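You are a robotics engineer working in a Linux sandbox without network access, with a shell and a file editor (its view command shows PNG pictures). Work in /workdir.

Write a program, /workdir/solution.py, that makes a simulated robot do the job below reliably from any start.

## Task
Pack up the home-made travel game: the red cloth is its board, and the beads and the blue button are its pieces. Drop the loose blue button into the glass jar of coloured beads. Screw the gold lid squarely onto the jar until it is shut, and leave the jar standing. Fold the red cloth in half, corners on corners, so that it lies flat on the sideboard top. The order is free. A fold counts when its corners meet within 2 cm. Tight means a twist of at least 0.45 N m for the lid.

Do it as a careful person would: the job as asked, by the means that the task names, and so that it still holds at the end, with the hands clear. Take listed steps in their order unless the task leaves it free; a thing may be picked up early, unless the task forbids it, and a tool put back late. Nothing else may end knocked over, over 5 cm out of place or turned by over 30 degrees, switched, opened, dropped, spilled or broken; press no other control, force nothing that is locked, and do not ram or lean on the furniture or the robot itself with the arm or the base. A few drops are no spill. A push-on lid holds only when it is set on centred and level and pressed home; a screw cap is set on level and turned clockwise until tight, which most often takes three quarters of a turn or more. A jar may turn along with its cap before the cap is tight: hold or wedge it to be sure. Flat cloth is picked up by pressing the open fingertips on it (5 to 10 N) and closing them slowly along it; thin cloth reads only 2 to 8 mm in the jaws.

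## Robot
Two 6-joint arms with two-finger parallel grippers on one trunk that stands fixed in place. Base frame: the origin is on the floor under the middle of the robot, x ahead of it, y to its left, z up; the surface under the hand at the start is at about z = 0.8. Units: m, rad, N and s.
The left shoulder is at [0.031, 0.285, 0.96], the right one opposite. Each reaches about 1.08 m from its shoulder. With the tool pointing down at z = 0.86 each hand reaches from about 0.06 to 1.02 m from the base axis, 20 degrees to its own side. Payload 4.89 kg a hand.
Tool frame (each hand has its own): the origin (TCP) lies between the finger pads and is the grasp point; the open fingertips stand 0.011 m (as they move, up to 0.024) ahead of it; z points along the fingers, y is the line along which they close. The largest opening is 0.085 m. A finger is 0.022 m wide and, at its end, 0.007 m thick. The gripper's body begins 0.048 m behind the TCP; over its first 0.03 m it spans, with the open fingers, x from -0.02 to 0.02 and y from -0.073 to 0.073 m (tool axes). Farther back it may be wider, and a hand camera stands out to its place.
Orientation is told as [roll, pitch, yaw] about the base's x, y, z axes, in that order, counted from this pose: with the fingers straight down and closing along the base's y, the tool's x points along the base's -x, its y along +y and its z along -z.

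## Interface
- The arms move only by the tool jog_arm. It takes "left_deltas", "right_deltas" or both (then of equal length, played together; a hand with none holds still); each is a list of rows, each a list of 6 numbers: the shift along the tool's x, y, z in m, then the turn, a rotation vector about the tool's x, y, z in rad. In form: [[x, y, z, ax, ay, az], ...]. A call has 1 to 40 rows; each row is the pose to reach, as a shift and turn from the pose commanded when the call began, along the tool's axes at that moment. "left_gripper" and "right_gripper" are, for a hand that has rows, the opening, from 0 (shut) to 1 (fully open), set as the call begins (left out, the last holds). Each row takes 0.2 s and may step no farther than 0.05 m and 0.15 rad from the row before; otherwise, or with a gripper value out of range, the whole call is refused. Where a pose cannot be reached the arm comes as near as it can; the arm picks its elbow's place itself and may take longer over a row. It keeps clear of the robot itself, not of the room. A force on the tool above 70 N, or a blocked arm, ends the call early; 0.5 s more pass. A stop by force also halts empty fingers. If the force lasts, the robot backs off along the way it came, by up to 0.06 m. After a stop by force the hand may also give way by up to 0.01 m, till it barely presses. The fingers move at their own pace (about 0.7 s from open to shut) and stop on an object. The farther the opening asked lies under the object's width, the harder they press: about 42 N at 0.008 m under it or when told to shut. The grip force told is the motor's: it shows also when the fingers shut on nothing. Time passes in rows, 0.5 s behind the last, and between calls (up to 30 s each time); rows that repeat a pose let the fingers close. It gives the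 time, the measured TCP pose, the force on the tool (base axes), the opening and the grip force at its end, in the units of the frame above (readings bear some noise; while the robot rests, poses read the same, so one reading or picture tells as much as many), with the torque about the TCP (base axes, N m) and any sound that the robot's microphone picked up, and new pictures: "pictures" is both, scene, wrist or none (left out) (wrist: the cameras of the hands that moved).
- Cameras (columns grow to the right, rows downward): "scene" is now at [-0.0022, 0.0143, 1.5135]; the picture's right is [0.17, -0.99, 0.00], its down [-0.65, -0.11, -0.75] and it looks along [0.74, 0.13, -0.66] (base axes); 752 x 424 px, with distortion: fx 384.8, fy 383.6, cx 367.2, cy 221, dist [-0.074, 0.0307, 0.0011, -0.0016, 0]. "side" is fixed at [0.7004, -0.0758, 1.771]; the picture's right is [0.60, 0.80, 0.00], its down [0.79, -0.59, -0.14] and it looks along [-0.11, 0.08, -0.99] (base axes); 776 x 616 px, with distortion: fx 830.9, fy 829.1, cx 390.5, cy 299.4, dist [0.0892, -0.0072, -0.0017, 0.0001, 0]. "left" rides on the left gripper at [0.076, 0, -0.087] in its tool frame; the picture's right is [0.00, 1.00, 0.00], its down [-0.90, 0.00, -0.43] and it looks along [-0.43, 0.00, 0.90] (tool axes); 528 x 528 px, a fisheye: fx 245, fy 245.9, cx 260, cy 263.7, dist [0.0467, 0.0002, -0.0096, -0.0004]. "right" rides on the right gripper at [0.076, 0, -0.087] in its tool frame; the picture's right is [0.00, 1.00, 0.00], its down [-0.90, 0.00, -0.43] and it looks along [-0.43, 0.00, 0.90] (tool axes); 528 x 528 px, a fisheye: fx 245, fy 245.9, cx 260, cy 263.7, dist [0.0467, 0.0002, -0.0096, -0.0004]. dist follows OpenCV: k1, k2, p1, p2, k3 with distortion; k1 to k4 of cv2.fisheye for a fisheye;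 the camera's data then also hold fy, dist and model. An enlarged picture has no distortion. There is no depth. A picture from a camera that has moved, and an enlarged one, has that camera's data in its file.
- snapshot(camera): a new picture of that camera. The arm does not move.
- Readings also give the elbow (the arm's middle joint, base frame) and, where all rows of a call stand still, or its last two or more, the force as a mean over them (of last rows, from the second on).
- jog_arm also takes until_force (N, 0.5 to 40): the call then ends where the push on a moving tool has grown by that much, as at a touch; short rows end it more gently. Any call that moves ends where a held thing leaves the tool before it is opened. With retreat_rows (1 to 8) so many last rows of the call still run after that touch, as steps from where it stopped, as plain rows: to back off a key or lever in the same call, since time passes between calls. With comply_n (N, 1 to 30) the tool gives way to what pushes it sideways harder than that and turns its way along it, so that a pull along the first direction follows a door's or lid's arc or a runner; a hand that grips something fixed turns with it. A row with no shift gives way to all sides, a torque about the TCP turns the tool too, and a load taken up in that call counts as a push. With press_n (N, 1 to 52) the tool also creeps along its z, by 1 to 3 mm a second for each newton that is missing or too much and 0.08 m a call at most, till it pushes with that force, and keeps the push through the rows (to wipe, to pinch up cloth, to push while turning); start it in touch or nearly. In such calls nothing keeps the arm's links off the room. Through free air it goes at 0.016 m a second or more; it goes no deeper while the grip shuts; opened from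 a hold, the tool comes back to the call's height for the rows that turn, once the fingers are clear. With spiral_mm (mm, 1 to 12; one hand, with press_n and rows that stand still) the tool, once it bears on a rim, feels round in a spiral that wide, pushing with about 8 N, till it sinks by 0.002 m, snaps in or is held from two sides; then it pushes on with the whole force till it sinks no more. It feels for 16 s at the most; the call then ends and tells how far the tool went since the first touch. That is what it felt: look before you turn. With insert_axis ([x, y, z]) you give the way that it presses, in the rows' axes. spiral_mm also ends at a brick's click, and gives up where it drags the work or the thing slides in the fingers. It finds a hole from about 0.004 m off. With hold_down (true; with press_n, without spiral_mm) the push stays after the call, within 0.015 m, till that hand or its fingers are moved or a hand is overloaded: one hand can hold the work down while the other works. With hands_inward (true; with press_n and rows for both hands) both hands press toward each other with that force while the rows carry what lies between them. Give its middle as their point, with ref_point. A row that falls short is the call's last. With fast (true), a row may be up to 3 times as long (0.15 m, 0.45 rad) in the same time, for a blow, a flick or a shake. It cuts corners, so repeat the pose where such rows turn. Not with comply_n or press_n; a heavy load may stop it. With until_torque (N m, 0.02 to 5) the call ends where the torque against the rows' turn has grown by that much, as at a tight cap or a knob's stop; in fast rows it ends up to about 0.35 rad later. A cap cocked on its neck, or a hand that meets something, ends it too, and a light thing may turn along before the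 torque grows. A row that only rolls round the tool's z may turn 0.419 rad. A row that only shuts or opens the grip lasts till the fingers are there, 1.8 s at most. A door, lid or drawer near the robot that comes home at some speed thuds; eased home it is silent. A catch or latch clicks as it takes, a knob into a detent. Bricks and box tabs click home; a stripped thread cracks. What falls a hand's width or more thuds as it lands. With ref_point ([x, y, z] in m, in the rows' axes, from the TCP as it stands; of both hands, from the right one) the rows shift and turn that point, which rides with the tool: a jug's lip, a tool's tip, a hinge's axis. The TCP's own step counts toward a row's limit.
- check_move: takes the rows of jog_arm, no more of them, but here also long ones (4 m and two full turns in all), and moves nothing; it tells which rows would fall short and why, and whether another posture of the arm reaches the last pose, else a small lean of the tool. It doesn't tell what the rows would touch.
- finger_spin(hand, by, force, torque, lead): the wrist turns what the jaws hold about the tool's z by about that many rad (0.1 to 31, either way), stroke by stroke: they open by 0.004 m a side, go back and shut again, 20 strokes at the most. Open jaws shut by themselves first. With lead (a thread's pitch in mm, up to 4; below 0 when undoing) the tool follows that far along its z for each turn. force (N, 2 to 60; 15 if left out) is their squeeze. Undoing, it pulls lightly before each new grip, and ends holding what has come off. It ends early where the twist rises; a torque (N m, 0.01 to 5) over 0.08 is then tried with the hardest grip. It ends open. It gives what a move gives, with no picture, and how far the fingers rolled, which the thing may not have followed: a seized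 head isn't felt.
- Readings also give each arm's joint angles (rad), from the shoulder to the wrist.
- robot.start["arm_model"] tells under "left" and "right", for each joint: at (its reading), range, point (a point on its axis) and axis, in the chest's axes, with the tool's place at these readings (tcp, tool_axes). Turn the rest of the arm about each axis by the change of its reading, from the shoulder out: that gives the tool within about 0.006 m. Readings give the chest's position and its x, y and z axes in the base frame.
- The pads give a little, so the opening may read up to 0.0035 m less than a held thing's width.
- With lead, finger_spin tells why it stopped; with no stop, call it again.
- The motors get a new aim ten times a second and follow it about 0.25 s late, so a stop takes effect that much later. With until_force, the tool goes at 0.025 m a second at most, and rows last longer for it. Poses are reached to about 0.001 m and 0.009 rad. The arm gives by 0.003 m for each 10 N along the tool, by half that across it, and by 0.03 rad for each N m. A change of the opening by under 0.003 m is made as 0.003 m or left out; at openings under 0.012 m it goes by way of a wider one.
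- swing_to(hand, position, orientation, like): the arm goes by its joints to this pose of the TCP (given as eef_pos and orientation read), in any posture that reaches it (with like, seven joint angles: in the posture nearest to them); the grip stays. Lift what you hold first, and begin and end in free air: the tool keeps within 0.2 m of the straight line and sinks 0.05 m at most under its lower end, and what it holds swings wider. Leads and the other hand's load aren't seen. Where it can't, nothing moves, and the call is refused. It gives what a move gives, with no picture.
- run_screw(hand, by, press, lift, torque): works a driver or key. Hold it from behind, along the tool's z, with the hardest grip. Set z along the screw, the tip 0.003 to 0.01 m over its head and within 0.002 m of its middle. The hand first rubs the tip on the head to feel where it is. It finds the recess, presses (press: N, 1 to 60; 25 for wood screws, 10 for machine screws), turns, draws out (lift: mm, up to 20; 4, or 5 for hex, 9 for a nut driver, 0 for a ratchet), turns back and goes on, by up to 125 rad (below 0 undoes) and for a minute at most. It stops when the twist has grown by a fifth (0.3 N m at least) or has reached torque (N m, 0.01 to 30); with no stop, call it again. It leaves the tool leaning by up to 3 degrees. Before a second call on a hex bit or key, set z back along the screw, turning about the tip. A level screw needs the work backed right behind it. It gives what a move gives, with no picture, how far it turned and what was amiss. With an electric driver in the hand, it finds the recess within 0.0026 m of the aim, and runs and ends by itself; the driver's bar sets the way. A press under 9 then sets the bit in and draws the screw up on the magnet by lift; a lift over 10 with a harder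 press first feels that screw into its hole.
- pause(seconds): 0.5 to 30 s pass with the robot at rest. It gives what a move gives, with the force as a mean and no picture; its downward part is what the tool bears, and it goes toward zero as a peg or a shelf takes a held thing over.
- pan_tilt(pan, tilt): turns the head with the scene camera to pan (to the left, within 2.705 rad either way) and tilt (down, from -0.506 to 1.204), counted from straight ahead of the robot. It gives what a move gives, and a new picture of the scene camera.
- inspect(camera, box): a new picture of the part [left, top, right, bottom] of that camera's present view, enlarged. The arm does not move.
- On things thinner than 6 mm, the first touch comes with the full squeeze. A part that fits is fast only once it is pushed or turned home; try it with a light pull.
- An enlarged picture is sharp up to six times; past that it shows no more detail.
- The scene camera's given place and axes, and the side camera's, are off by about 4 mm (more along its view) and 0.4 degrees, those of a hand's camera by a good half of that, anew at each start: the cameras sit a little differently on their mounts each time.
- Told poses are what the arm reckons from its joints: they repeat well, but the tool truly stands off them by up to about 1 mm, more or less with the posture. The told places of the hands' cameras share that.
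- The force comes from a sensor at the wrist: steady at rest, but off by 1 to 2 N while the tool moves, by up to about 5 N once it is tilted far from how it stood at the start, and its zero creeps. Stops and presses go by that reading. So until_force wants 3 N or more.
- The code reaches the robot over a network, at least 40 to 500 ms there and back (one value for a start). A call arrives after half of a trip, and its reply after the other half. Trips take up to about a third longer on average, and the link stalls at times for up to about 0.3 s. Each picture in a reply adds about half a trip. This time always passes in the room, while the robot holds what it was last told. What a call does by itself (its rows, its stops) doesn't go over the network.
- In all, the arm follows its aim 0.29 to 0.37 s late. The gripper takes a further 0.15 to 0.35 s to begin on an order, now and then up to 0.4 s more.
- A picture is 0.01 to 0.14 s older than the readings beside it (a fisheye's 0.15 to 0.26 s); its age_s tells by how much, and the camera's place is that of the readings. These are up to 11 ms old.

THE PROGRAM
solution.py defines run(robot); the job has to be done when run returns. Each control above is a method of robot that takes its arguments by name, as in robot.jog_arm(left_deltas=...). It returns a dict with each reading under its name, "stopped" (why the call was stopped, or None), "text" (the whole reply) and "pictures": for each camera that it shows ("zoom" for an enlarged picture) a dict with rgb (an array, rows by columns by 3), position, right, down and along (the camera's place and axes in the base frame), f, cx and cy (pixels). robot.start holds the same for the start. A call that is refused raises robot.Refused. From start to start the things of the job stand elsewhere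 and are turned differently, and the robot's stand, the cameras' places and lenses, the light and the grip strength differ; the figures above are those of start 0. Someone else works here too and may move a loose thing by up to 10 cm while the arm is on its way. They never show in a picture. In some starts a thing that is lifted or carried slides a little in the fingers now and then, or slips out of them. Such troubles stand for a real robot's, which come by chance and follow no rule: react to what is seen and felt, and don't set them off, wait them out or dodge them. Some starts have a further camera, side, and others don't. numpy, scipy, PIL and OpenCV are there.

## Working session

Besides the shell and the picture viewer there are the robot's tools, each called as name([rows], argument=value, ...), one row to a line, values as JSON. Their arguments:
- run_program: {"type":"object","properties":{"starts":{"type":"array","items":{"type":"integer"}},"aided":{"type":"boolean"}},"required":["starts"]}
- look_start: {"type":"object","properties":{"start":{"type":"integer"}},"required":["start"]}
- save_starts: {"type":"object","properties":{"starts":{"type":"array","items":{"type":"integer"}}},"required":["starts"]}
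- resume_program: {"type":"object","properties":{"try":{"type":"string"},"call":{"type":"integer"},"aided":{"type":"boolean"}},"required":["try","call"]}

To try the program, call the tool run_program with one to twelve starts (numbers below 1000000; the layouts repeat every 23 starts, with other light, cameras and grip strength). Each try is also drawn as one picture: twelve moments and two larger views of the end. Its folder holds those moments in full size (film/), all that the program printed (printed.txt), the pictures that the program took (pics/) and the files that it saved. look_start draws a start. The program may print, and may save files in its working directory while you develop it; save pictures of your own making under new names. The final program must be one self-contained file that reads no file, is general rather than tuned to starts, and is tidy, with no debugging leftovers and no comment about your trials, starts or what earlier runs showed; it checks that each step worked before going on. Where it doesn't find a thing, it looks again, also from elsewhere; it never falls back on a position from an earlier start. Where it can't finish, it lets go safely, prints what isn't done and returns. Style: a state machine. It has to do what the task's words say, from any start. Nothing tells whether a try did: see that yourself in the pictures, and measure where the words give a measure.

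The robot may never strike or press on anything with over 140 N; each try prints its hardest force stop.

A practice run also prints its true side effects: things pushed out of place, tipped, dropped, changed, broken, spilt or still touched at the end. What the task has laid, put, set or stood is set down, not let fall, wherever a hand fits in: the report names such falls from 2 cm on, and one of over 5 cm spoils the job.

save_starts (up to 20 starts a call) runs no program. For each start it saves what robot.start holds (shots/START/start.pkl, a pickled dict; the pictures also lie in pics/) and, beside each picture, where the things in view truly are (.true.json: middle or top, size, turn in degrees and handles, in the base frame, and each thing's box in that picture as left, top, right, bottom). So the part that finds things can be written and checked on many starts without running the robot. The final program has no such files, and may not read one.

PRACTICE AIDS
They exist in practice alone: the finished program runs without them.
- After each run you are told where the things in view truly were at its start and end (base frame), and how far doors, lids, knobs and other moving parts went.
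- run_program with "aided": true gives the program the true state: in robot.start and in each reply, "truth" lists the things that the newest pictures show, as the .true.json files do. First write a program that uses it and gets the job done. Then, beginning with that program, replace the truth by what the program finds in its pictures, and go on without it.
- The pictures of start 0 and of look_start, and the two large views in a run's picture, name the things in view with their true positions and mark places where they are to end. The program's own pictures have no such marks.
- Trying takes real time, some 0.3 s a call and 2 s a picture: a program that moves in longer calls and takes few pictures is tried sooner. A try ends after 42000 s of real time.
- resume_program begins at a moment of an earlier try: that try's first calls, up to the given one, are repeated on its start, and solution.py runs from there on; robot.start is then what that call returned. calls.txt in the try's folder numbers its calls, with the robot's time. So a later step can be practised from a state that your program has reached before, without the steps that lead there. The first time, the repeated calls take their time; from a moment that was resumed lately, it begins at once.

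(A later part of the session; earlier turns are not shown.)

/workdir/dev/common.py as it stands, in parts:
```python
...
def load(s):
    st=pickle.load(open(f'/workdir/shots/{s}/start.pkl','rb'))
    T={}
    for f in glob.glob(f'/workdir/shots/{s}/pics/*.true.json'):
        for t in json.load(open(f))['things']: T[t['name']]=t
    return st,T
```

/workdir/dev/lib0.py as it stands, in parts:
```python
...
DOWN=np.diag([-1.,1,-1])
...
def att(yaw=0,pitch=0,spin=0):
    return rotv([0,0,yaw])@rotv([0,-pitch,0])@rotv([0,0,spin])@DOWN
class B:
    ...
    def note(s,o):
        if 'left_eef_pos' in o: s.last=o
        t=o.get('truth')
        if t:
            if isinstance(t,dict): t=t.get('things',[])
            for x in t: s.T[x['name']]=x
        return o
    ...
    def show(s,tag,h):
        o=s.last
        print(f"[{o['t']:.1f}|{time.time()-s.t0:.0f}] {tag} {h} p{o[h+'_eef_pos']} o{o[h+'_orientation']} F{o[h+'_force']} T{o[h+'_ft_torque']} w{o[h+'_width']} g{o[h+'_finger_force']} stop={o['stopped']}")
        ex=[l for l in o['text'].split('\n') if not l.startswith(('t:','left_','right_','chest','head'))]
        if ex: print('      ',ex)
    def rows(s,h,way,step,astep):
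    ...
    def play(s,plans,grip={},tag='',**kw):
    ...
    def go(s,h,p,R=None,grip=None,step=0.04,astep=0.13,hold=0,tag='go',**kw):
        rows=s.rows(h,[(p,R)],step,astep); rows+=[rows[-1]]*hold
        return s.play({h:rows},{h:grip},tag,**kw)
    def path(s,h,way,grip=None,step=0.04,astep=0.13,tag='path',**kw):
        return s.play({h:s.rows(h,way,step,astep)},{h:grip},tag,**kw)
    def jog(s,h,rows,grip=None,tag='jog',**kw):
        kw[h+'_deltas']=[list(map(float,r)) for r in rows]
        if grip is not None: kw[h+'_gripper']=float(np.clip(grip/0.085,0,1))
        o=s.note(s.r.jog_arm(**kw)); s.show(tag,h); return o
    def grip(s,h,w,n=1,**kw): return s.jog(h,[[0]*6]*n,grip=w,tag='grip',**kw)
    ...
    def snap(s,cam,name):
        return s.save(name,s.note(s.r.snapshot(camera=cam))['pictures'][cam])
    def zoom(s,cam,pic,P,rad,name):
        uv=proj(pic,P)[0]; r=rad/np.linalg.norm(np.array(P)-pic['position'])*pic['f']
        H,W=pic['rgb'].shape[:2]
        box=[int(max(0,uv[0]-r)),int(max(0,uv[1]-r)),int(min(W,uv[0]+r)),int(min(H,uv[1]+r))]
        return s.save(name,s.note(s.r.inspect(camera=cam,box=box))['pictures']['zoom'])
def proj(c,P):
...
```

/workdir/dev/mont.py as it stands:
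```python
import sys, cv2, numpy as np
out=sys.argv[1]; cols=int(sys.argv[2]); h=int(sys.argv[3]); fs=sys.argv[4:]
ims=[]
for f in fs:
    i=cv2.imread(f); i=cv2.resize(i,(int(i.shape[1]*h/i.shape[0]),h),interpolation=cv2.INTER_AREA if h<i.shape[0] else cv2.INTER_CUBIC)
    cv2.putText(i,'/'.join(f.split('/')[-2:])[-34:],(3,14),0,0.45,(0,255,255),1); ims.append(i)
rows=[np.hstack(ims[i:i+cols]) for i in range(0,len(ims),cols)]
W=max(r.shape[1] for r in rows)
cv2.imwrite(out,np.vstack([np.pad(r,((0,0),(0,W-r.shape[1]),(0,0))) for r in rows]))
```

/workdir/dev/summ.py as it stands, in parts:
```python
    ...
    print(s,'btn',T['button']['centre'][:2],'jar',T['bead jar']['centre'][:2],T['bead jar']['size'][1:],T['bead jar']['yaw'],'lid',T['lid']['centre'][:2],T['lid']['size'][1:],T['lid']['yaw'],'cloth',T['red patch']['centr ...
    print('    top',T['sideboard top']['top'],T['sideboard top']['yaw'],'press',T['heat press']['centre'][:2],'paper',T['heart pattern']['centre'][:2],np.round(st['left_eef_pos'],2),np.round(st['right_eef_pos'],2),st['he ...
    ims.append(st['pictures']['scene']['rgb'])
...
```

View /workdir/dev/m.png

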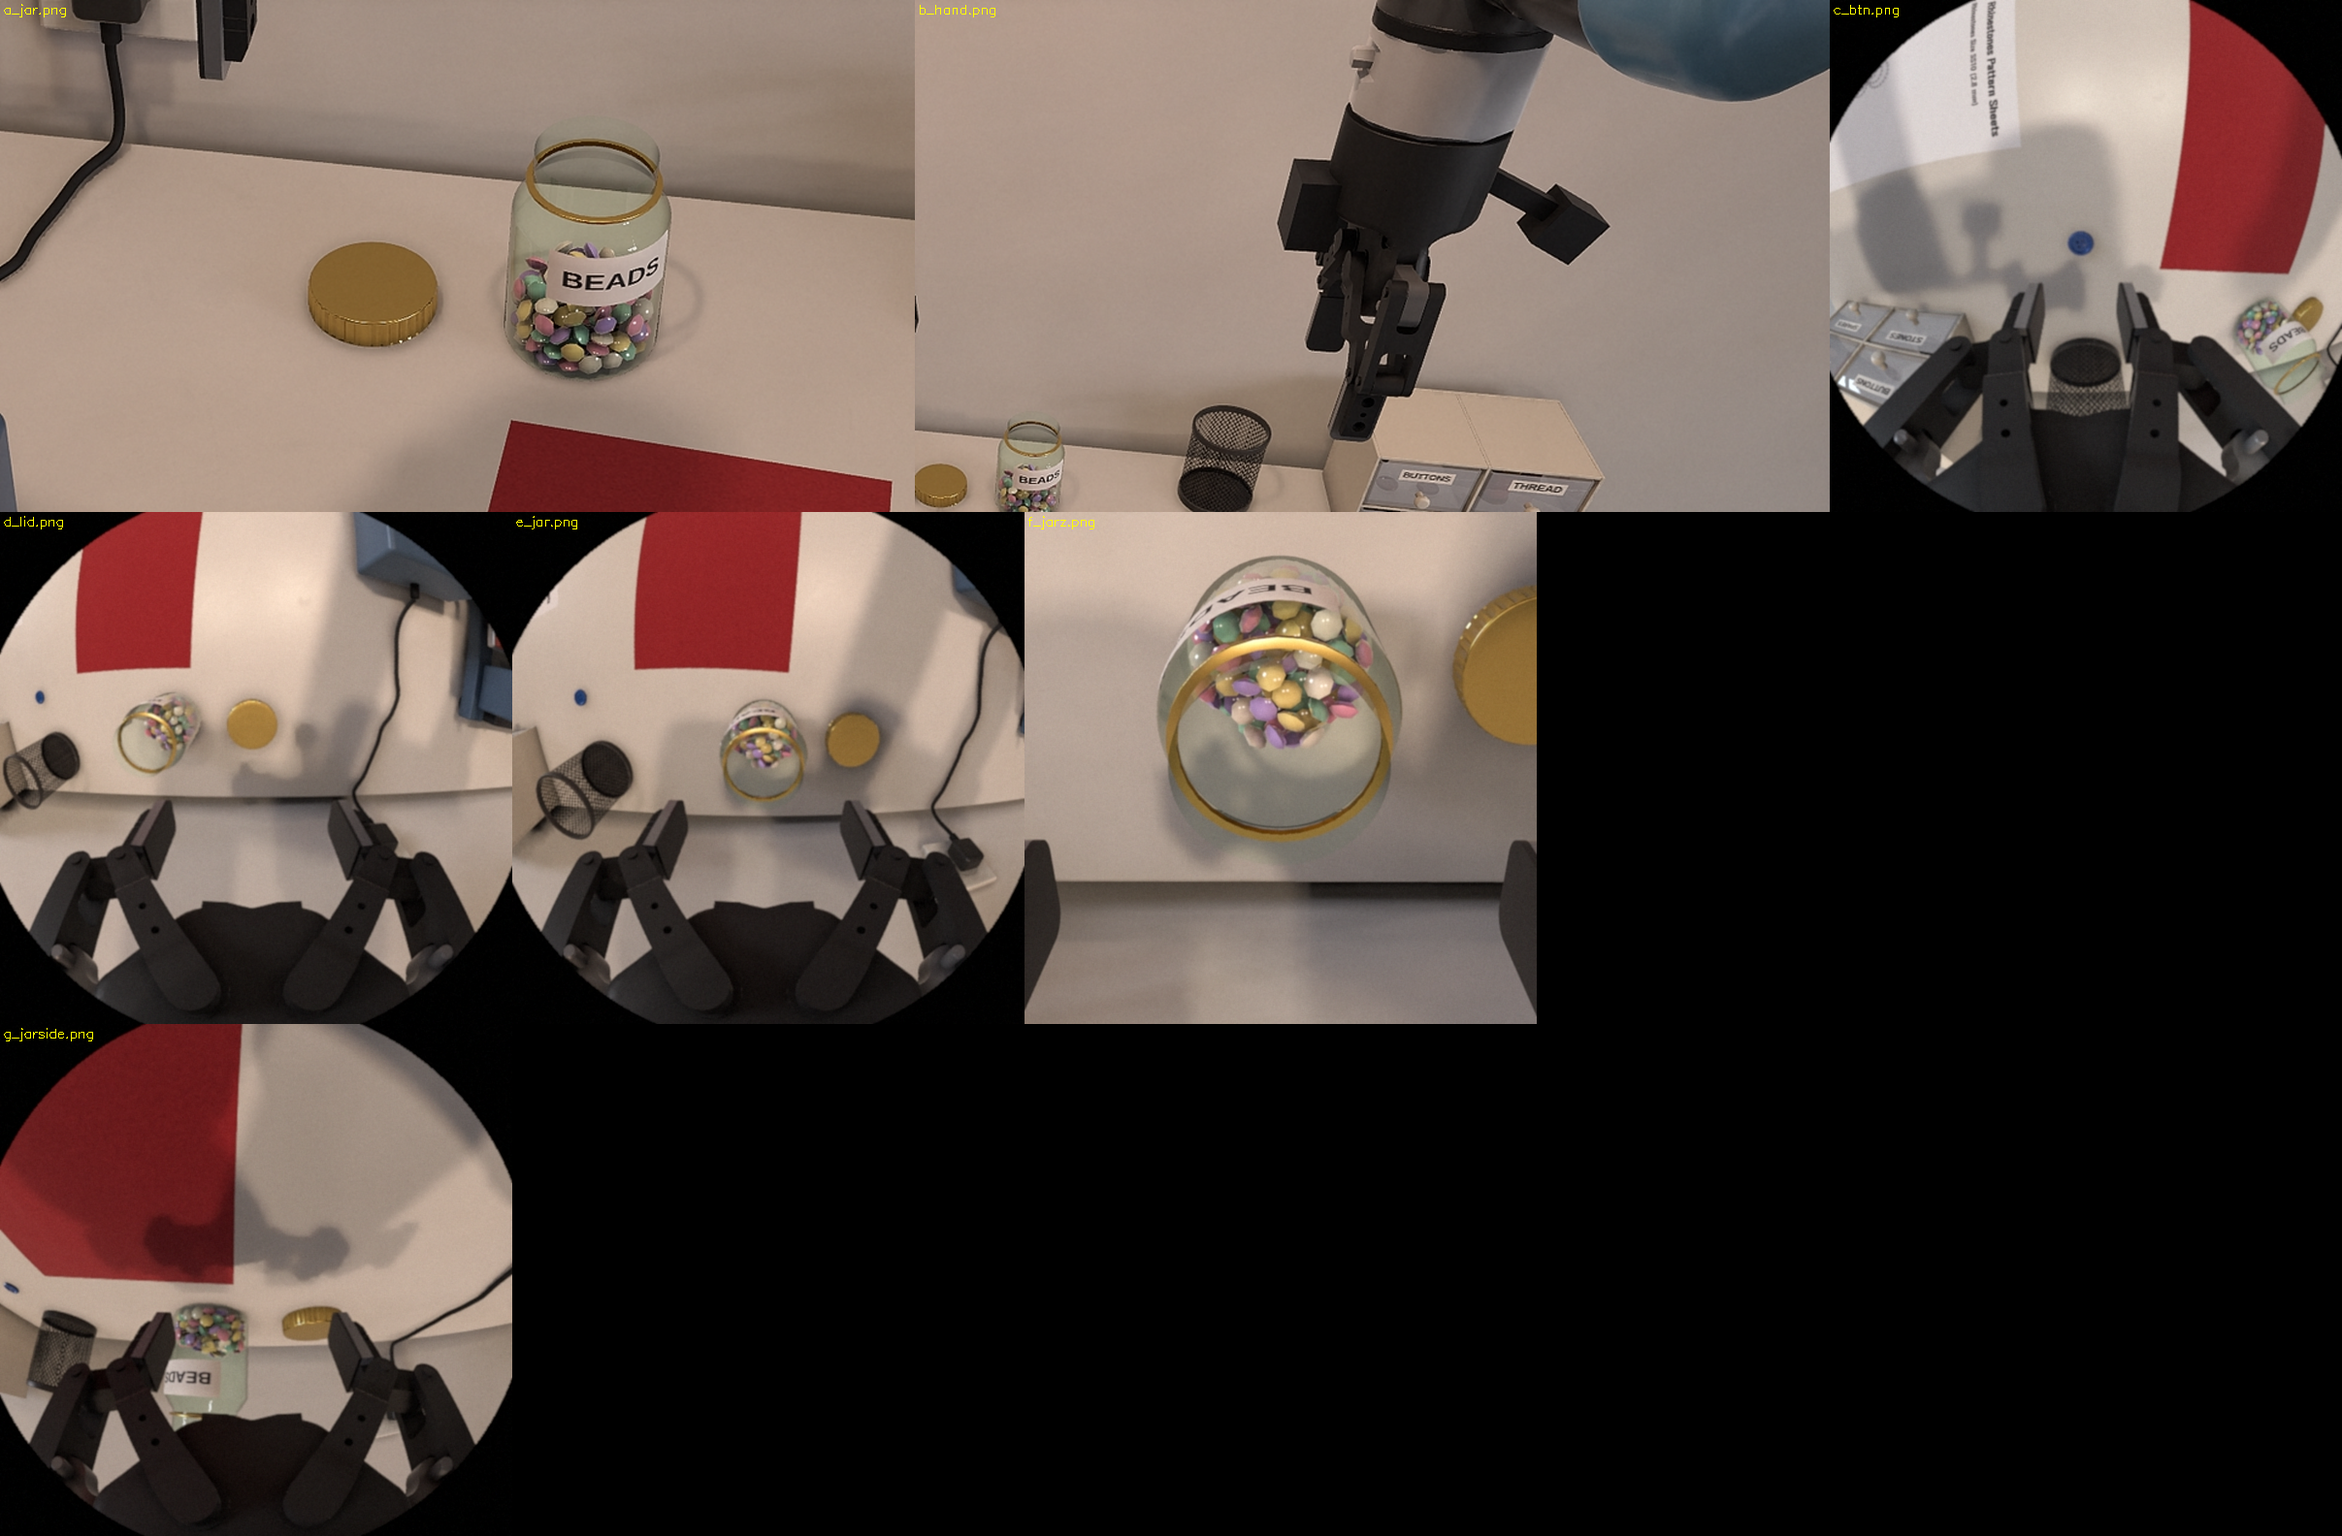

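```bash
cd /workdir/dev; python3 - <<'E'
s=open('lib0.py').read()
s=s.replace("if not l.startswith(('t:','left_','right_','chest','head'))]","if not l.startswith(('t:','left_','right_','chest','head')) and 'joints allow' not in l and l!=o['stopped']]")
s=s.replace("stop={o['stopped']}","stop={str(o['stopped'])[:110]}")
open('lib0.py','w').write(s)
E
cat > e2.py <<'E'
def run(robot):
    b=B(robot); T=b.T; sc=robot.start['pictures']['scene']
    C=np.array(T['red patch']['own_corners']); ctr=C.mean(0)
    near=(C[0]+C[3])/2; far=(C[1]+C[2])/2; L=np.linalg.norm(far-near); u=(far-near)/L; yaw=np.arctan2(u[1],u[0])
    Z=np.array([0,0,1.]); k=[0]
    def look(tag):
        k[0]+=1
        lp=b.snap('left',f'x{k[0]}') if k[0]==1 else look.lp
        look.lp=lp
        b.zoom('left',lp,ctr+Z*0.03,0.15,f'a{k[0]}_{tag}')
        print(tag,T['red patch'])
    b.go('left',[ctr[0]-0.02,0.19,1.0],att(-np.pi/2,0.3))
    b.go('left',[ctr[0]-0.02,0.17,0.88],att(-np.pi/2,0.3))
    h='right'; w=0.03; a=0.006
    p=near+u*(a+w/2); R=att(yaw,0,np.pi/2)
    b.go(h,p+Z*0.035,R,grip=w)
    b.go(h,p,R,step=0.003,until_force=4)
    b.jog(h,[[0]*6]*4,press_n=7)
    b.jog(h,[[0]*6]*8,grip=0,press_n=7)
    look('pinch')
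    z0=0.025; r=L/2-a-w/2
    arc=lambda t:p+u*r*(1-np.cos(t))+Z*(z0+0.85*r*np.sin(t))
    b.path(h,[(arc(t),R) for t in np.linspace(0.1,0.7,5)])
    look('up')
    b.path(h,[(arc(t),R) for t in np.linspace(0.8,1.6,6)])
    look('top')
    b.path(h,[(arc(t),R) for t in np.linspace(1.7,3.05,10)])
    look('down')
    b.grip(h,0.04)
    look('open')
    b.go(h,arc(3.05)+Z*0.12,R,step=0.02)
    look('end')
    b.snap(h,'b_top'); b.zoom('scene',sc,ctr,0.16,'b_zoom')
E
cat lib0.py e2.py > ../solution.py
```

```text
(no output)
```

run_program(starts=[1], aided=true)

```text
start 1: the program ran to its end; ended at 34 s after 20 calls; force stops 0; side effects: press platen is still touched; picture: runs/004_start1/film.png
truly, at the start (base frame, m): button middle [0.847, -0.107, 0.802], turned -113.0 degrees; bead jar middle [0.914, -0.029, 0.854], turned -109.0 degrees; red patch middle [0.67, -0.02, 0.8], its own corners [[0.539, -0.096, 0.8], [0.789, -0.114, 0.8], [0.801, 0.056, 0.8], [0.551, 0.073, 0.8]], 100% lying open; sideboard top top [0.72, 0.15, 0.8], turned -90.0 degrees; press dial middle [0.511, 0.29, 0.85], turned to 0.0 degrees (shut 0.0, open 270.0); heart pattern middle [0.585, -0.38, 0.8], its own corners [[0.475, -0.235, 0.8], [0.485, -0.532, 0.8], [0.695, -0.525, 0.8], [0.685, -0.228, 0.8]], 100% lying open; press power key middle [0.518, 0.355, 0.832], slid to -0.0 (shut 0.0, open 0.002); press platen middle [0.687, 0.57, 1.048], turned to 55.0 degrees (shut 0.0, open 55.0)
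truly, at the end (base frame, m): button middle [0.847, -0.107, 0.802], turned -113.0 degrees; bead jar middle [0.914, -0.029, 0.854], turned -109.0 degrees; red patch middle [0.735, -0.024, 0.804], its own corners [[0.734, -0.098, 0.801], [0.777, -0.111, 0.8], [0.787, 0.059, 0.8], [0.724, 0.035, 0.802]], 43% lying open; sideboard top top [0.72, 0.15, 0.8], turned -90.0 degrees; press dial middle [0.511, 0.29, 0.85], turned to 0.0 degrees (shut 0.0, open 270.0); lid middle [0.87, 0.13, 0.807], turned -90.0 degrees; pen pot middle [0.91, -0.18, 0.849], turned -90.0 degrees; press power key middle [0.518, 0.355, 0.832], slid to -0.0 (shut 0.0, open 0.002); heat press cord middle [0.858, 0.303, 0.813]; top sideboard drawer middle [0.646, 0.15, 0.627], slid to 0.0 (shut 0.0, open 0.408); heat press middle [0.673, 0.485, 0.867], turned -90.0 degrees; heat press plug middle [0.988, 0.28, 0.9], turned -90.0 degrees; small buttons drawer middle [0.901, -0.359, 0.885], slid to 0.0 (shut 0.0, open 0.09); small stones drawer middle [0.901, -0.359, 0.822], slid to 0.0 (shut 0.0, open 0.09); press platen middle [0.687, 0.57, 1.048], turned to 55.0 degrees (shut 0.0, open 55.0); trimmings box middle [0.905, -0.41, 0.864], turned -90.0 degrees
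truly, parts that move: press dial turns from 0 (shut) to 270 (open) degrees: 0 at the start, 0 to 0 on the way, 0 at the end; press power key slides from 0 (shut) to 2 (open) mm: -0 at the start, -0 to -0 on the way, -0 at the end; press platen turns from 0 (shut) to 55 (open) degrees: 55 at the start, 55 to 55 on the way, 55 at the end; top sideboard drawer slides from 0 (shut) to 408 (open) mm: 0 at the start, 0 to 0 on the way, 0 at the end; small buttons drawer slides from 0 (shut) to 90 (open) mm: 0 at the start, 0 to 0 on the way, 0 at the end; small stones drawer slides from 0 (shut) to 90 (open) mm: 0 at the start, 0 to 0 on the way, 0 at the end
 [0.528, -0.085, 0.8], [0.775, -0.112, 0.8]], 'top_z': 0.814, 'own_corners': [[0.528, -0.085, 0.8], [0.775, -0.112, 0.8], [0.787, 0.057, 0.8], [0.539, 0.063, 0.8]], 'lies_open': 0.96}
[22.0|73] path right p[0.5903, -0.0151, 0.8786] o[0.003, 0.0, 1.499] F[-0.6, -0.2, -0.3] T[0.01, -0.1, -0.01] w0.002 g4.4 stop=None
       ['stops so far: 1']
up {'name': 'red patch', 'centre': [0.663, -0.019, 0.816], 'corners': [[0.786, 0.058, 0.8], [0.555, 0.056, 0.854], [0.546, -0.083, 0.852], [0.775, -0.112, 0.8]], 'top_z': 0.865, 'own_corners': [[0.546, -0.083, 0.852], [0.775, -0.112, 0.8], [0.786, 0.058, 0.8], [0.555, 0.056, 0.854]], 'lies_open': 0.87}
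[24.5|88] path right p[0.6734, -0.0204, 0.9131] o[0.003, 0.0, 1.499] F[-1.3, 0.0, -0.3] T[-0.03, -0.2, 0.01] w0.002 g4.5 stop=None
       ['stops so far: 1']
top {'name': 'red patch', 'centre': [0.691, -0.021, 0.83], 'corners': [[0.786, 0.058, 0.8], [0.627, 0.041, 0.894], [0.622, -0.08, 0.882], [0.775, -0.112, 0.8]], 'top_z': 0.902, 'own_corners': [[0.622, -0.08, 0.882], [0.775, -0.112, 0.8], [0.786, 0.058, 0.8], [0.627, 0.041, 0.894]], 'lies_open': 0.57}
[27.7|107] path right p[0.7741, -0.0265, 0.8328] o[0.002, 0.0, 1.508] F[0.1, 0.1, 1.3] T[-0.02, -0.02, 0.02] w0.002 g4.6 stop=None
       ['stops so far: 1']
down {'name': 'red patch', 'centre': [0.736, -0.024, 0.804], 'corners': [[0.787, 0.059, 0.8], [0.686, 0.064, 0.801], [0.676, -0.105, 0.801], [0.777, -0.111, 0.8]], 'top_z': 0.823, 'own_corners': [[0.734, -0.097, 0.803], [0.777, -0.111, 0.8], [0.787, 0.059, 0.8], [0.729, 0.032, 0.806]], 'lies_open': 0.43}
[29.8|118] grip right p[0.7738, -0.027, 0.8329] o[0.002, -0.002, 1.508] F[-0.2, -0.1, 0.9] T[-0.01, -0.05, 0.01] w0.04 g0.1 stop=None
       ['stops so far: 1']
open {'name': 'red patch', 'centre': [0.735, -0.024, 0.804], 'corners': [[0.787, 0.059, 0.8], [0.686, 0.064, 0.801], [0.676, -0.105, 0.801], [0.777, -0.111, 0.8]], 'top_z': 0.822, 'own_corners': [[0.734, -0.098, 0.801], [0.777, -0.111, 0.8], [0.787, 0.059, 0.8], [0.724, 0.035, 0.802]], 'lies_open': 0.43}
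[32.5|123] go right p[0.7727, -0.0275, 0.9532] o[0.0, -0.002, 1.499] F[0.3, -0.2, -0.3] T[0.02, 0.05, -0.01] w0.04 g0.0 stop=None
       ['stops so far: 1']
end {'name': 'red patch', 'centre': [0.735, -0.024, 0.804], 'corners': [[0.787, 0.059, 0.8], [0.686, 0.064, 0.801], [0.676, -0.105, 0.801], [0.777, -0.111, 0.8]], 'top_z': 0.822, 'own_corners': [[0.734, -0.098, 0.801], [0.777, -0.111, 0.8], [0.787, 0.059, 0.8], [0.724, 0.035, 0.802]], 'lies_open': 0.43}
```

```bash
cd /workdir/runs/004_start1; head -14 printed.txt | cut -c1-330; python3 /workdir/dev/mont.py /workdir/dev/m.png 4 370 [ab]*_*.png
```

```text
[3.4|3] go left p[0.65, 0.1902, 1.0006] o[0.002, -0.298, -1.574] F[0.0, -0.6, -0.5] T[0.02, 0.01, 0.01] w0.0852 g0.0 stop=None
[5.1|4] go left p[0.6501, 0.1769, 0.9233] o[-0.005, -0.3, -1.574] F[-0.5, -0.6, -0.3] T[0.06, -0.04, 0.02] w0.0852 g0.1 stop=stopped in row 4 (left hand): the arm was blocked; the commanded pose is now the measured one
       ['the left forearm leant on something, up to 45 N', 'stops so far: 1']
[8.4|8] go right p[0.5659, -0.0128, 0.8347] o[0.0, 0.005, 1.501] F[-0.6, -0.4, 0.1] T[0.05, -0.11, 0.02] w0.03 g0.1 stop=None
       ['the left forearm leant on something, up to 8 N', 'stops so far: 1']
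[10.4|13] go right p[0.5661, -0.0133, 0.8242] o[-0.002, 0.002, 1.499] F[-0.1, -0.2, 0.6] T[0.06, -0.04, 0.01] w0.03 g0.0 stop=stopped in row 6 (right hand): the force on the tool changed by as much as was asked; the commanded pose now l
       ['stops so far: 1']
[12.1|19] jog right p[0.5665, -0.013, 0.824] o[-0.002, 0.002, 1.499] F[-1.3, -0.8, 6.9] T[0.0, 0.04, 0.02] w0.03 g0.4 stop=None
       ['stops so far: 1']
[19.4|55] jog right p[0.5662, -0.0123, 0.8248] o[-0.005, -0.002, 1.5] F[-0.1, -0.5, 6.4] T[-0.03, -0.14, 0.01] w0.002 g4.3 stop=None
       ['stops so far: 1']
pinch {'name': 'red patch', 'centre': [0.658, -0.018, 0.801], 'corners': [[0.787, 0.057, 0.8], [0.539, 0.063, 0.8], [0.528, -0.085, 0.8], [0.775, -0.112, 0.8]], 'top_z': 0.814, 'own_corners': [[0.528, -0.085, 0.8], [0.775, -0.112, 0.8], [0.787, 0.057, 0.8], [0.539, 0.063, 0.8]], 'lies_open': 0.96}
[22.0|73] path right p[0.5903, -0.0151, 0.8786] o[0.003, 0.0, 1.499] F[-0.6, -0.2, -0.3] T[0.01, -0.1, -0.01] w0.002 g4.4 stop=None
       ['stops so far: 1']
```

View /workdir/dev/m.png

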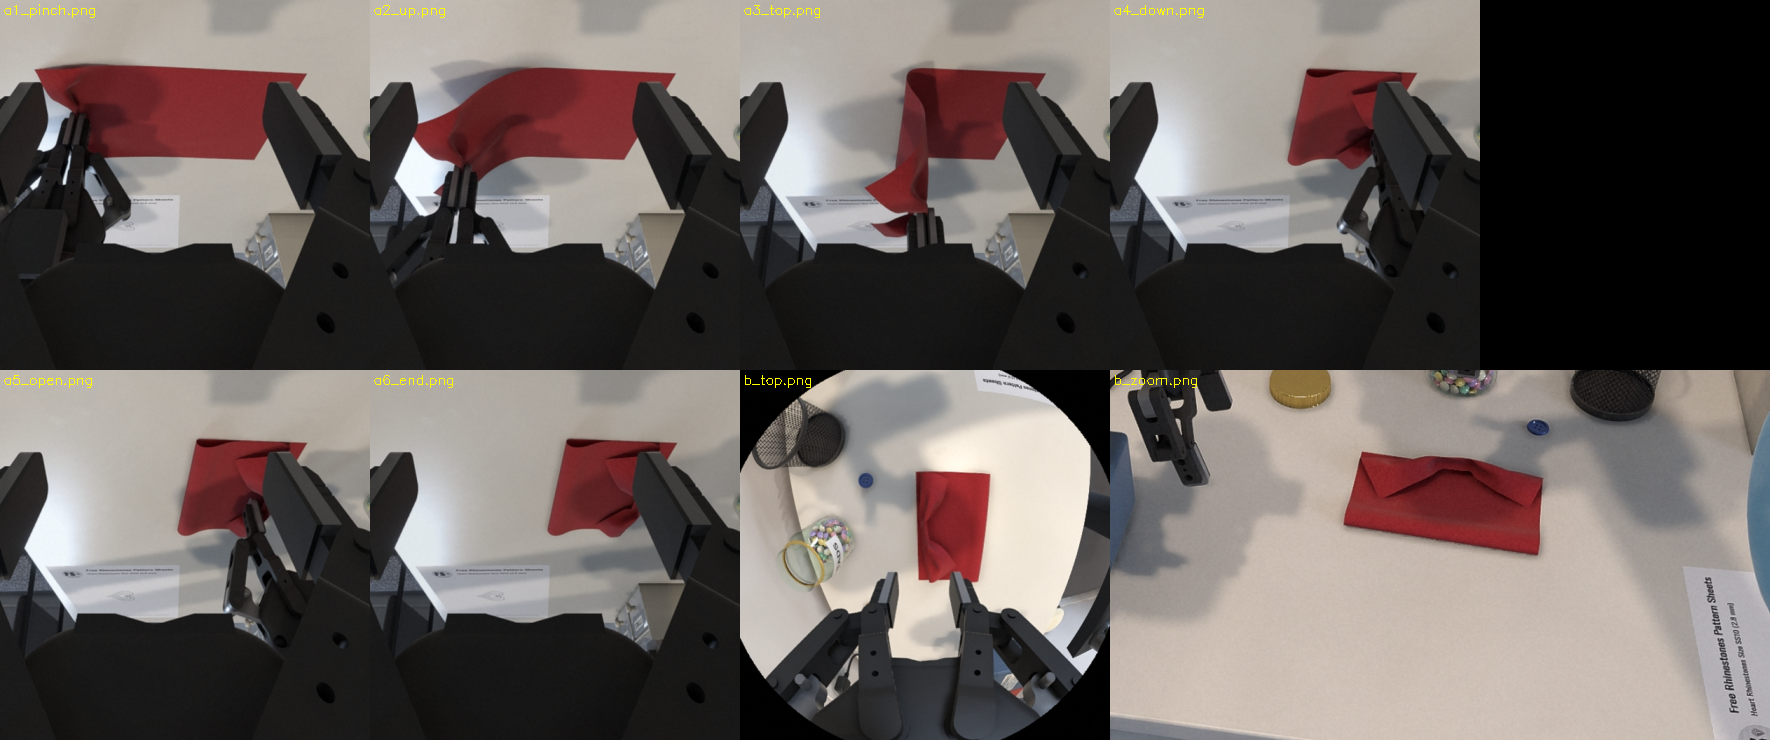

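```bash
cd /workdir/dev; cat > e3.py <<'E'
def run(robot):
    b=B(robot); T=b.T; sc=robot.start['pictures']['scene']
    Z=np.array([0,0,1.])
    # hand shape
    P=np.array([0.62,-0.12,1.2]); v=P+Z*0.08-sc['position']; v/=np.linalg.norm(v)
    az=np.arctan2(v[1],v[0]); el=np.arcsin(v[2])
    for nm,spin,w in (('side',np.pi/2,0.035),('front35',0,0.035),('front85',0,0.085)):
        R=att(az,el,spin); b.go('right',P,R,grip=w,hold=4)
        b.zoom('scene',sc,P-R[:,2]*0.12,0.2,'h_'+nm)
    C=np.array(T['red patch']['own_corners']); ctr=C.mean(0)
    near=(C[0]+C[3])/2; far=(C[1]+C[2])/2; L=np.linalg.norm(far-near); u=(far-near)/L; yaw=np.arctan2(u[1],u[0]); v=np.cross(Z,u)
    k=[0]
    def look(tag):
        k[0]+=1
        b.zoom('scene',sc,ctr+Z*0.03,0.14,f'a{k[0]}_{tag}')
        t=T['red patch']; print(tag,t['own_corners'],t['top_z'],t['lies_open'])
    w=0.02; a=0.005; ins=0.013
    p={'right':C[0]+u*(a+w/2)+v*ins,'left':C[3]+u*(a+w/2)-v*ins}
    R={'right':att(yaw+np.pi/2,0.2),'left':att(yaw-np.pi/2,0.1)}
    H=('left','right')
    def both(f,ts,step=0.04,**kw):
        return b.play({h:b.rows(h,[(p[h]+f(t),R[h]) for t in ts],step,0.13) for h in H},**kw)
    both(lambda t:Z*t,[0.25])
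    both(lambda t:Z*t,[0.035],grip={h:w for h in H})
    for h in H: b.go(h,p[h],R[h],step=0.003,until_force=4)
    o=b.note(robot.jog_arm(left_deltas=[[0]*6]*3,right_deltas=[[0]*6]*3,press_n=7)); [b.show('press',h) for h in H]
    o=b.note(robot.jog_arm(left_deltas=[[0]*6]*3,right_deltas=[[0]*6]*3,press_n=7,left_gripper=0,right_gripper=0)); [b.show('pinch',h) for h in H]
    look('pinch'); b.snap('right','c1_pinch')
    z0=0.026; r=L/2-a-w/2
    arc=lambda t:u*r*(1-np.cos(t))+Z*(z0+0.85*r*np.sin(t))
    both(arc,np.linspace(0.15,1.6,8))
    look('top'); b.snap('right','c2_top')
    both(arc,np.linspace(1.75,3.08,8))
    look('down'); b.snap('right','c3_down')
    both(arc,[3.08],grip={h:0.03 for h in H})
    both(lambda t:arc(3.08)+Z*t,[0.12],step=0.02)
    look('end'); b.snap('right','c4_end')
E
cat lib0.py e3.py > ../solution.py
```

```text
(no output)
```

run_program(starts=[1], aided=true)

```text
start 1: the program ran to its end; ended at 41 s after 24 calls; force stops 0; side effects: none; picture: runs/005_start1/film.png
truly, at the start (base frame, m): button middle [0.847, -0.107, 0.802], turned -113.0 degrees; bead jar middle [0.914, -0.029, 0.854], turned -109.0 degrees; red patch middle [0.67, -0.02, 0.8], its own corners [[0.539, -0.096, 0.8], [0.789, -0.114, 0.8], [0.801, 0.056, 0.8], [0.551, 0.073, 0.8]], 100% lying open; sideboard top top [0.72, 0.15, 0.8], turned -90.0 degrees; press dial middle [0.511, 0.29, 0.85], turned to 0.0 degrees (shut 0.0, open 270.0); heart pattern middle [0.585, -0.38, 0.8], its own corners [[0.475, -0.235, 0.8], [0.485, -0.532, 0.8], [0.695, -0.525, 0.8], [0.685, -0.228, 0.8]], 100% lying open; press power key middle [0.518, 0.355, 0.832], slid to -0.0 (shut 0.0, open 0.002); press platen middle [0.687, 0.57, 1.048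], turned to 55.0 degrees (shut 0.0, open 55.0)
truly, at the end (base frame, m): button middle [0.847, -0.107, 0.802], turned -113.0 degrees; bead jar middle [0.914, -0.029, 0.854], turned -109.0 degrees; red patch middle [0.737, -0.025, 0.803], its own corners [[0.767, -0.112, 0.81], [0.779, -0.113, 0.8], [0.792, 0.056, 0.8], [0.778, 0.056, 0.811]], 46% lying open; sideboard top top [0.72, 0.15, 0.8], turned -90.0 degrees; lid middle [0.87, 0.13, 0.807], turned -90.0 degrees; pen pot middle [0.91, -0.18, 0.849], turned -90.0 degrees; pot lid middle [0.874, -0.347, 0.83], turned -90.0 degrees; small buttons drawer middle [0.901, -0.359, 0.885], slid to 0.0 (shut 0.0, open 0.09); heat press cord middle [0.858, 0.303, 0.813]; heat press plug middle [0.988, 0.28, 0.9], turned -90.0 degrees; small stones drawer middle [0.901, -0.359, 0.822], slid to 0.0 (shut 0.0, open 0.09); trimmings box middle [0.905, -0.41, 0.864], turned -90.0 degrees; thread spool middle [0.87, -0.441, 0.892], turned -90.0 degrees; top sideboard drawer middle [0.646, 0.15, 0.627], slid to 0.0 (shut 0.0, open 0.408); heart pattern middle [0.585, -0.38, 0.8], its own corners [[0.475, -0.235, 0.8], [0.485, -0.532, 0.8], [0.695, -0.525, 0.8], [0.685, -0.228, 0.8]], 100% lying open; press dial middle [0.511, 0.29, 0.85], turned to 0.0 degrees (shut 0.0, open 270.0)
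truly, parts that move: press dial turns from 0 (shut) to 270 (open) degrees: 0 at the start, 0 to 0 on the way, 0 at the end; press power key slides from 0 (shut) to 2 (open) mm: -0 at the start, -0 to -0 on the way, -0 at the end; press platen turns from 0 (shut) to 55 (open) degrees: 55 at the start, 55 to 55 on the way, 55 at the end; top sideboard drawer slides from 0 (shut) to 408 (open) mm: 0 at the start, 0 to 0 on the way, 0 at the end; small stones drawer slides from 0 (shut) to 90 (open) mm: 0 at the start, 0 to 0 on the way, 0 at the end; small buttons drawer slides from 0 (shut) to 90 (open) mm: 0 at the start, 0 to 0 on the way, 0 at the end
.03, -0.04, 0.01] w0.0204 g0.1 stop=None
[18.8|20] go left p[0.5646, 0.0592, 0.8256] o[-0.003, -0.099, -1.642] F[0.4, -0.2, 0.6] T[0.04, 0.08, 0.0] w0.0204 g0.1 stop=stopped in row 6 (left hand): the force on the tool changed by as much as was asked; the commanded pose now li
[20.7|26] go right p[0.5557, -0.0846, 0.8261] o[-0.003, -0.202, 1.504] F[-0.1, 0.2, 1.5] T[-0.08, 0.01, 0.02] w0.0204 g0.0 stop=stopped in row 5 (right hand): the force on the tool changed by as much as was asked; the commanded pose now l
[22.2|31] press left p[0.565, 0.0591, 0.8252] o[0.0, -0.098, -1.642] F[-0.6, 0.1, 8.3] T[0.13, 0.09, 0.0] w0.0204 g0.8 stop=None
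[22.2|31] press right p[0.5557, -0.0838, 0.826] o[-0.005, -0.201, 1.504] F[-0.8, -1.5, 6.8] T[-0.05, -0.04, 0.0] w0.0204 g0.4 stop=None
[28.5|61] pinch left p[0.5654, 0.0588, 0.8253] o[-0.002, -0.098, -1.641] F[1.1, 0.5, 6.0] T[0.11, 0.0, -0.01] w0.0016 g14.7 stop=None
[28.5|61] pinch right p[0.5558, -0.0839, 0.826] o[-0.005, -0.199, 1.504] F[0.9, 1.1, 7.0] T[-0.16, -0.04, 0.03] w0.002 g1.8 stop=None
pinch [[0.549, -0.096, 0.8], [0.78, -0.113, 0.8], [0.792, 0.056, 0.8], [0.56, 0.072, 0.8]] 0.811 0.97
[31.8|80]  left p[0.6777, 0.0518, 0.9164] o[0.0, -0.105, -1.642] F[0.3, -1.0, -0.5] T[0.1, 0.04, -0.01] w0.0016 g13.6 stop=None
[31.8|80]  right p[0.6678, -0.0922, 0.9162] o[0.002, -0.199, 1.504] F[-0.2, 0.5, -0.6] T[-0.05, -0.01, -0.01] w0.002 g2.3 stop=None
top [[0.662, -0.104, 0.888], [0.778, -0.113, 0.8], [0.791, 0.056, 0.8], [0.672, 0.064, 0.889]] 0.901 0.56
[35.1|98]  left p[0.7846, 0.0433, 0.8307] o[-0.002, -0.096, -1.642] F[0.7, -0.5, 0.3] T[0.06, 0.1, -0.01] w0.0016 g15.1 stop=None
[35.1|98]  right p[0.7746, -0.0997, 0.8312] o[0.004, -0.204, 1.497] F[0.0, 0.7, 1.0] T[-0.14, 0.02, 0.03] w0.002 g2.3 stop=None
down [[0.769, -0.112, 0.803], [0.779, -0.113, 0.8], [0.792, 0.056, 0.8], [0.779, 0.056, 0.804]] 0.816 0.46
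[37.7|110]  left p[0.7855, 0.0436, 0.8321] o[0.0, -0.096, -1.642] F[0.3, -0.3, -0.3] T[0.03, 0.04, 0.0] w0.0296 g0.0 stop=None
[37.7|110]  right p[0.7747, -0.099, 0.8319] o[0.002, -0.204, 1.497] F[0.2, 0.3, 0.3] T[-0.06, 0.04, 0.02] w0.03 g0.0 stop=None
[39.9|112]  left p[0.7844, 0.0444, 0.9516] o[0.003, -0.105, -1.642] F[0.7, 0.0, -0.7] T[-0.02, 0.09, -0.02] w0.0296 g0.0 stop=None
[39.9|112]  right p[0.7741, -0.099, 0.9516] o[-0.001, -0.195, 1.506] F[0.3, 0.9, -0.2] T[-0.13, 0.05, 0.0] w0.03 g0.1 stop=None
end [[0.767, -0.112, 0.81], [0.779, -0.113, 0.8], [0.792, 0.056, 0.8], [0.778, 0.056, 0.811]] 0.815 0.46
```

```bash
cd /workdir/runs/005_start1; python3 /workdir/dev/mont.py /workdir/dev/m1.png 2 380 a*_*.png;  python3 /workdir/dev/mont.py /workdir/dev/m2.png 4 338 c[0-9]_*.png; cd /workdir/dev; python3 - <<'E'
from lib0 import *
a=cv2.imread('m1.png');b=cv2.imread('m2.png');w=min(a.shape[1],b.shape[1]);cv2.imwrite('m.png',np.vstack([a[:,:w],b[:,:w]]))
ims=[]
for nm,ax in (('side',0),('front35',1),('front85',1)):
    d=pickle.load(open(f'../runs/005_start1/h_{nm}.pkl','rb')); l=d['last']
    p=np.array(l['right_eef_pos']);R=Rot.from_euler('xyz',l['right_orientation']).as_matrix()@DOWN
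    s=0.0005
    A,Zz=np.meshgrid(np.arange(-0.11,0.11,s),np.arange(-0.24,0.04,s))
    P=p+A[...,None]*R[:,ax]+Zz[...,None]*R[:,2]
    im=cv2.remap(d['pic']['rgb'],proj(d['pic'],P).reshape(*A.shape,2).astype(np.float32),None,cv2.INTER_LINEAR)
    im=(255*(im/255.)**0.55).astype(np.uint8)
    for v in range(-100,101,20):
        x=int((v/1000+0.11)/s); im[::3,x]=(255,0,0); cv2.putText(im,str(v),(x-12,12),0,0.35,(0,0,255),1)
    for v in range(-220,40,20):
        y=int((v/1000+0.24)/s); im[y,::3]=(255,0,0); cv2.putText(im,str(v),(0,y-2),0,0.35,(0,0,255),1)
    ims.append(im)
cv2.imwrite('m1.png',np.hstack(ims)[...,::-1])
E
```

```text
(no output)
```

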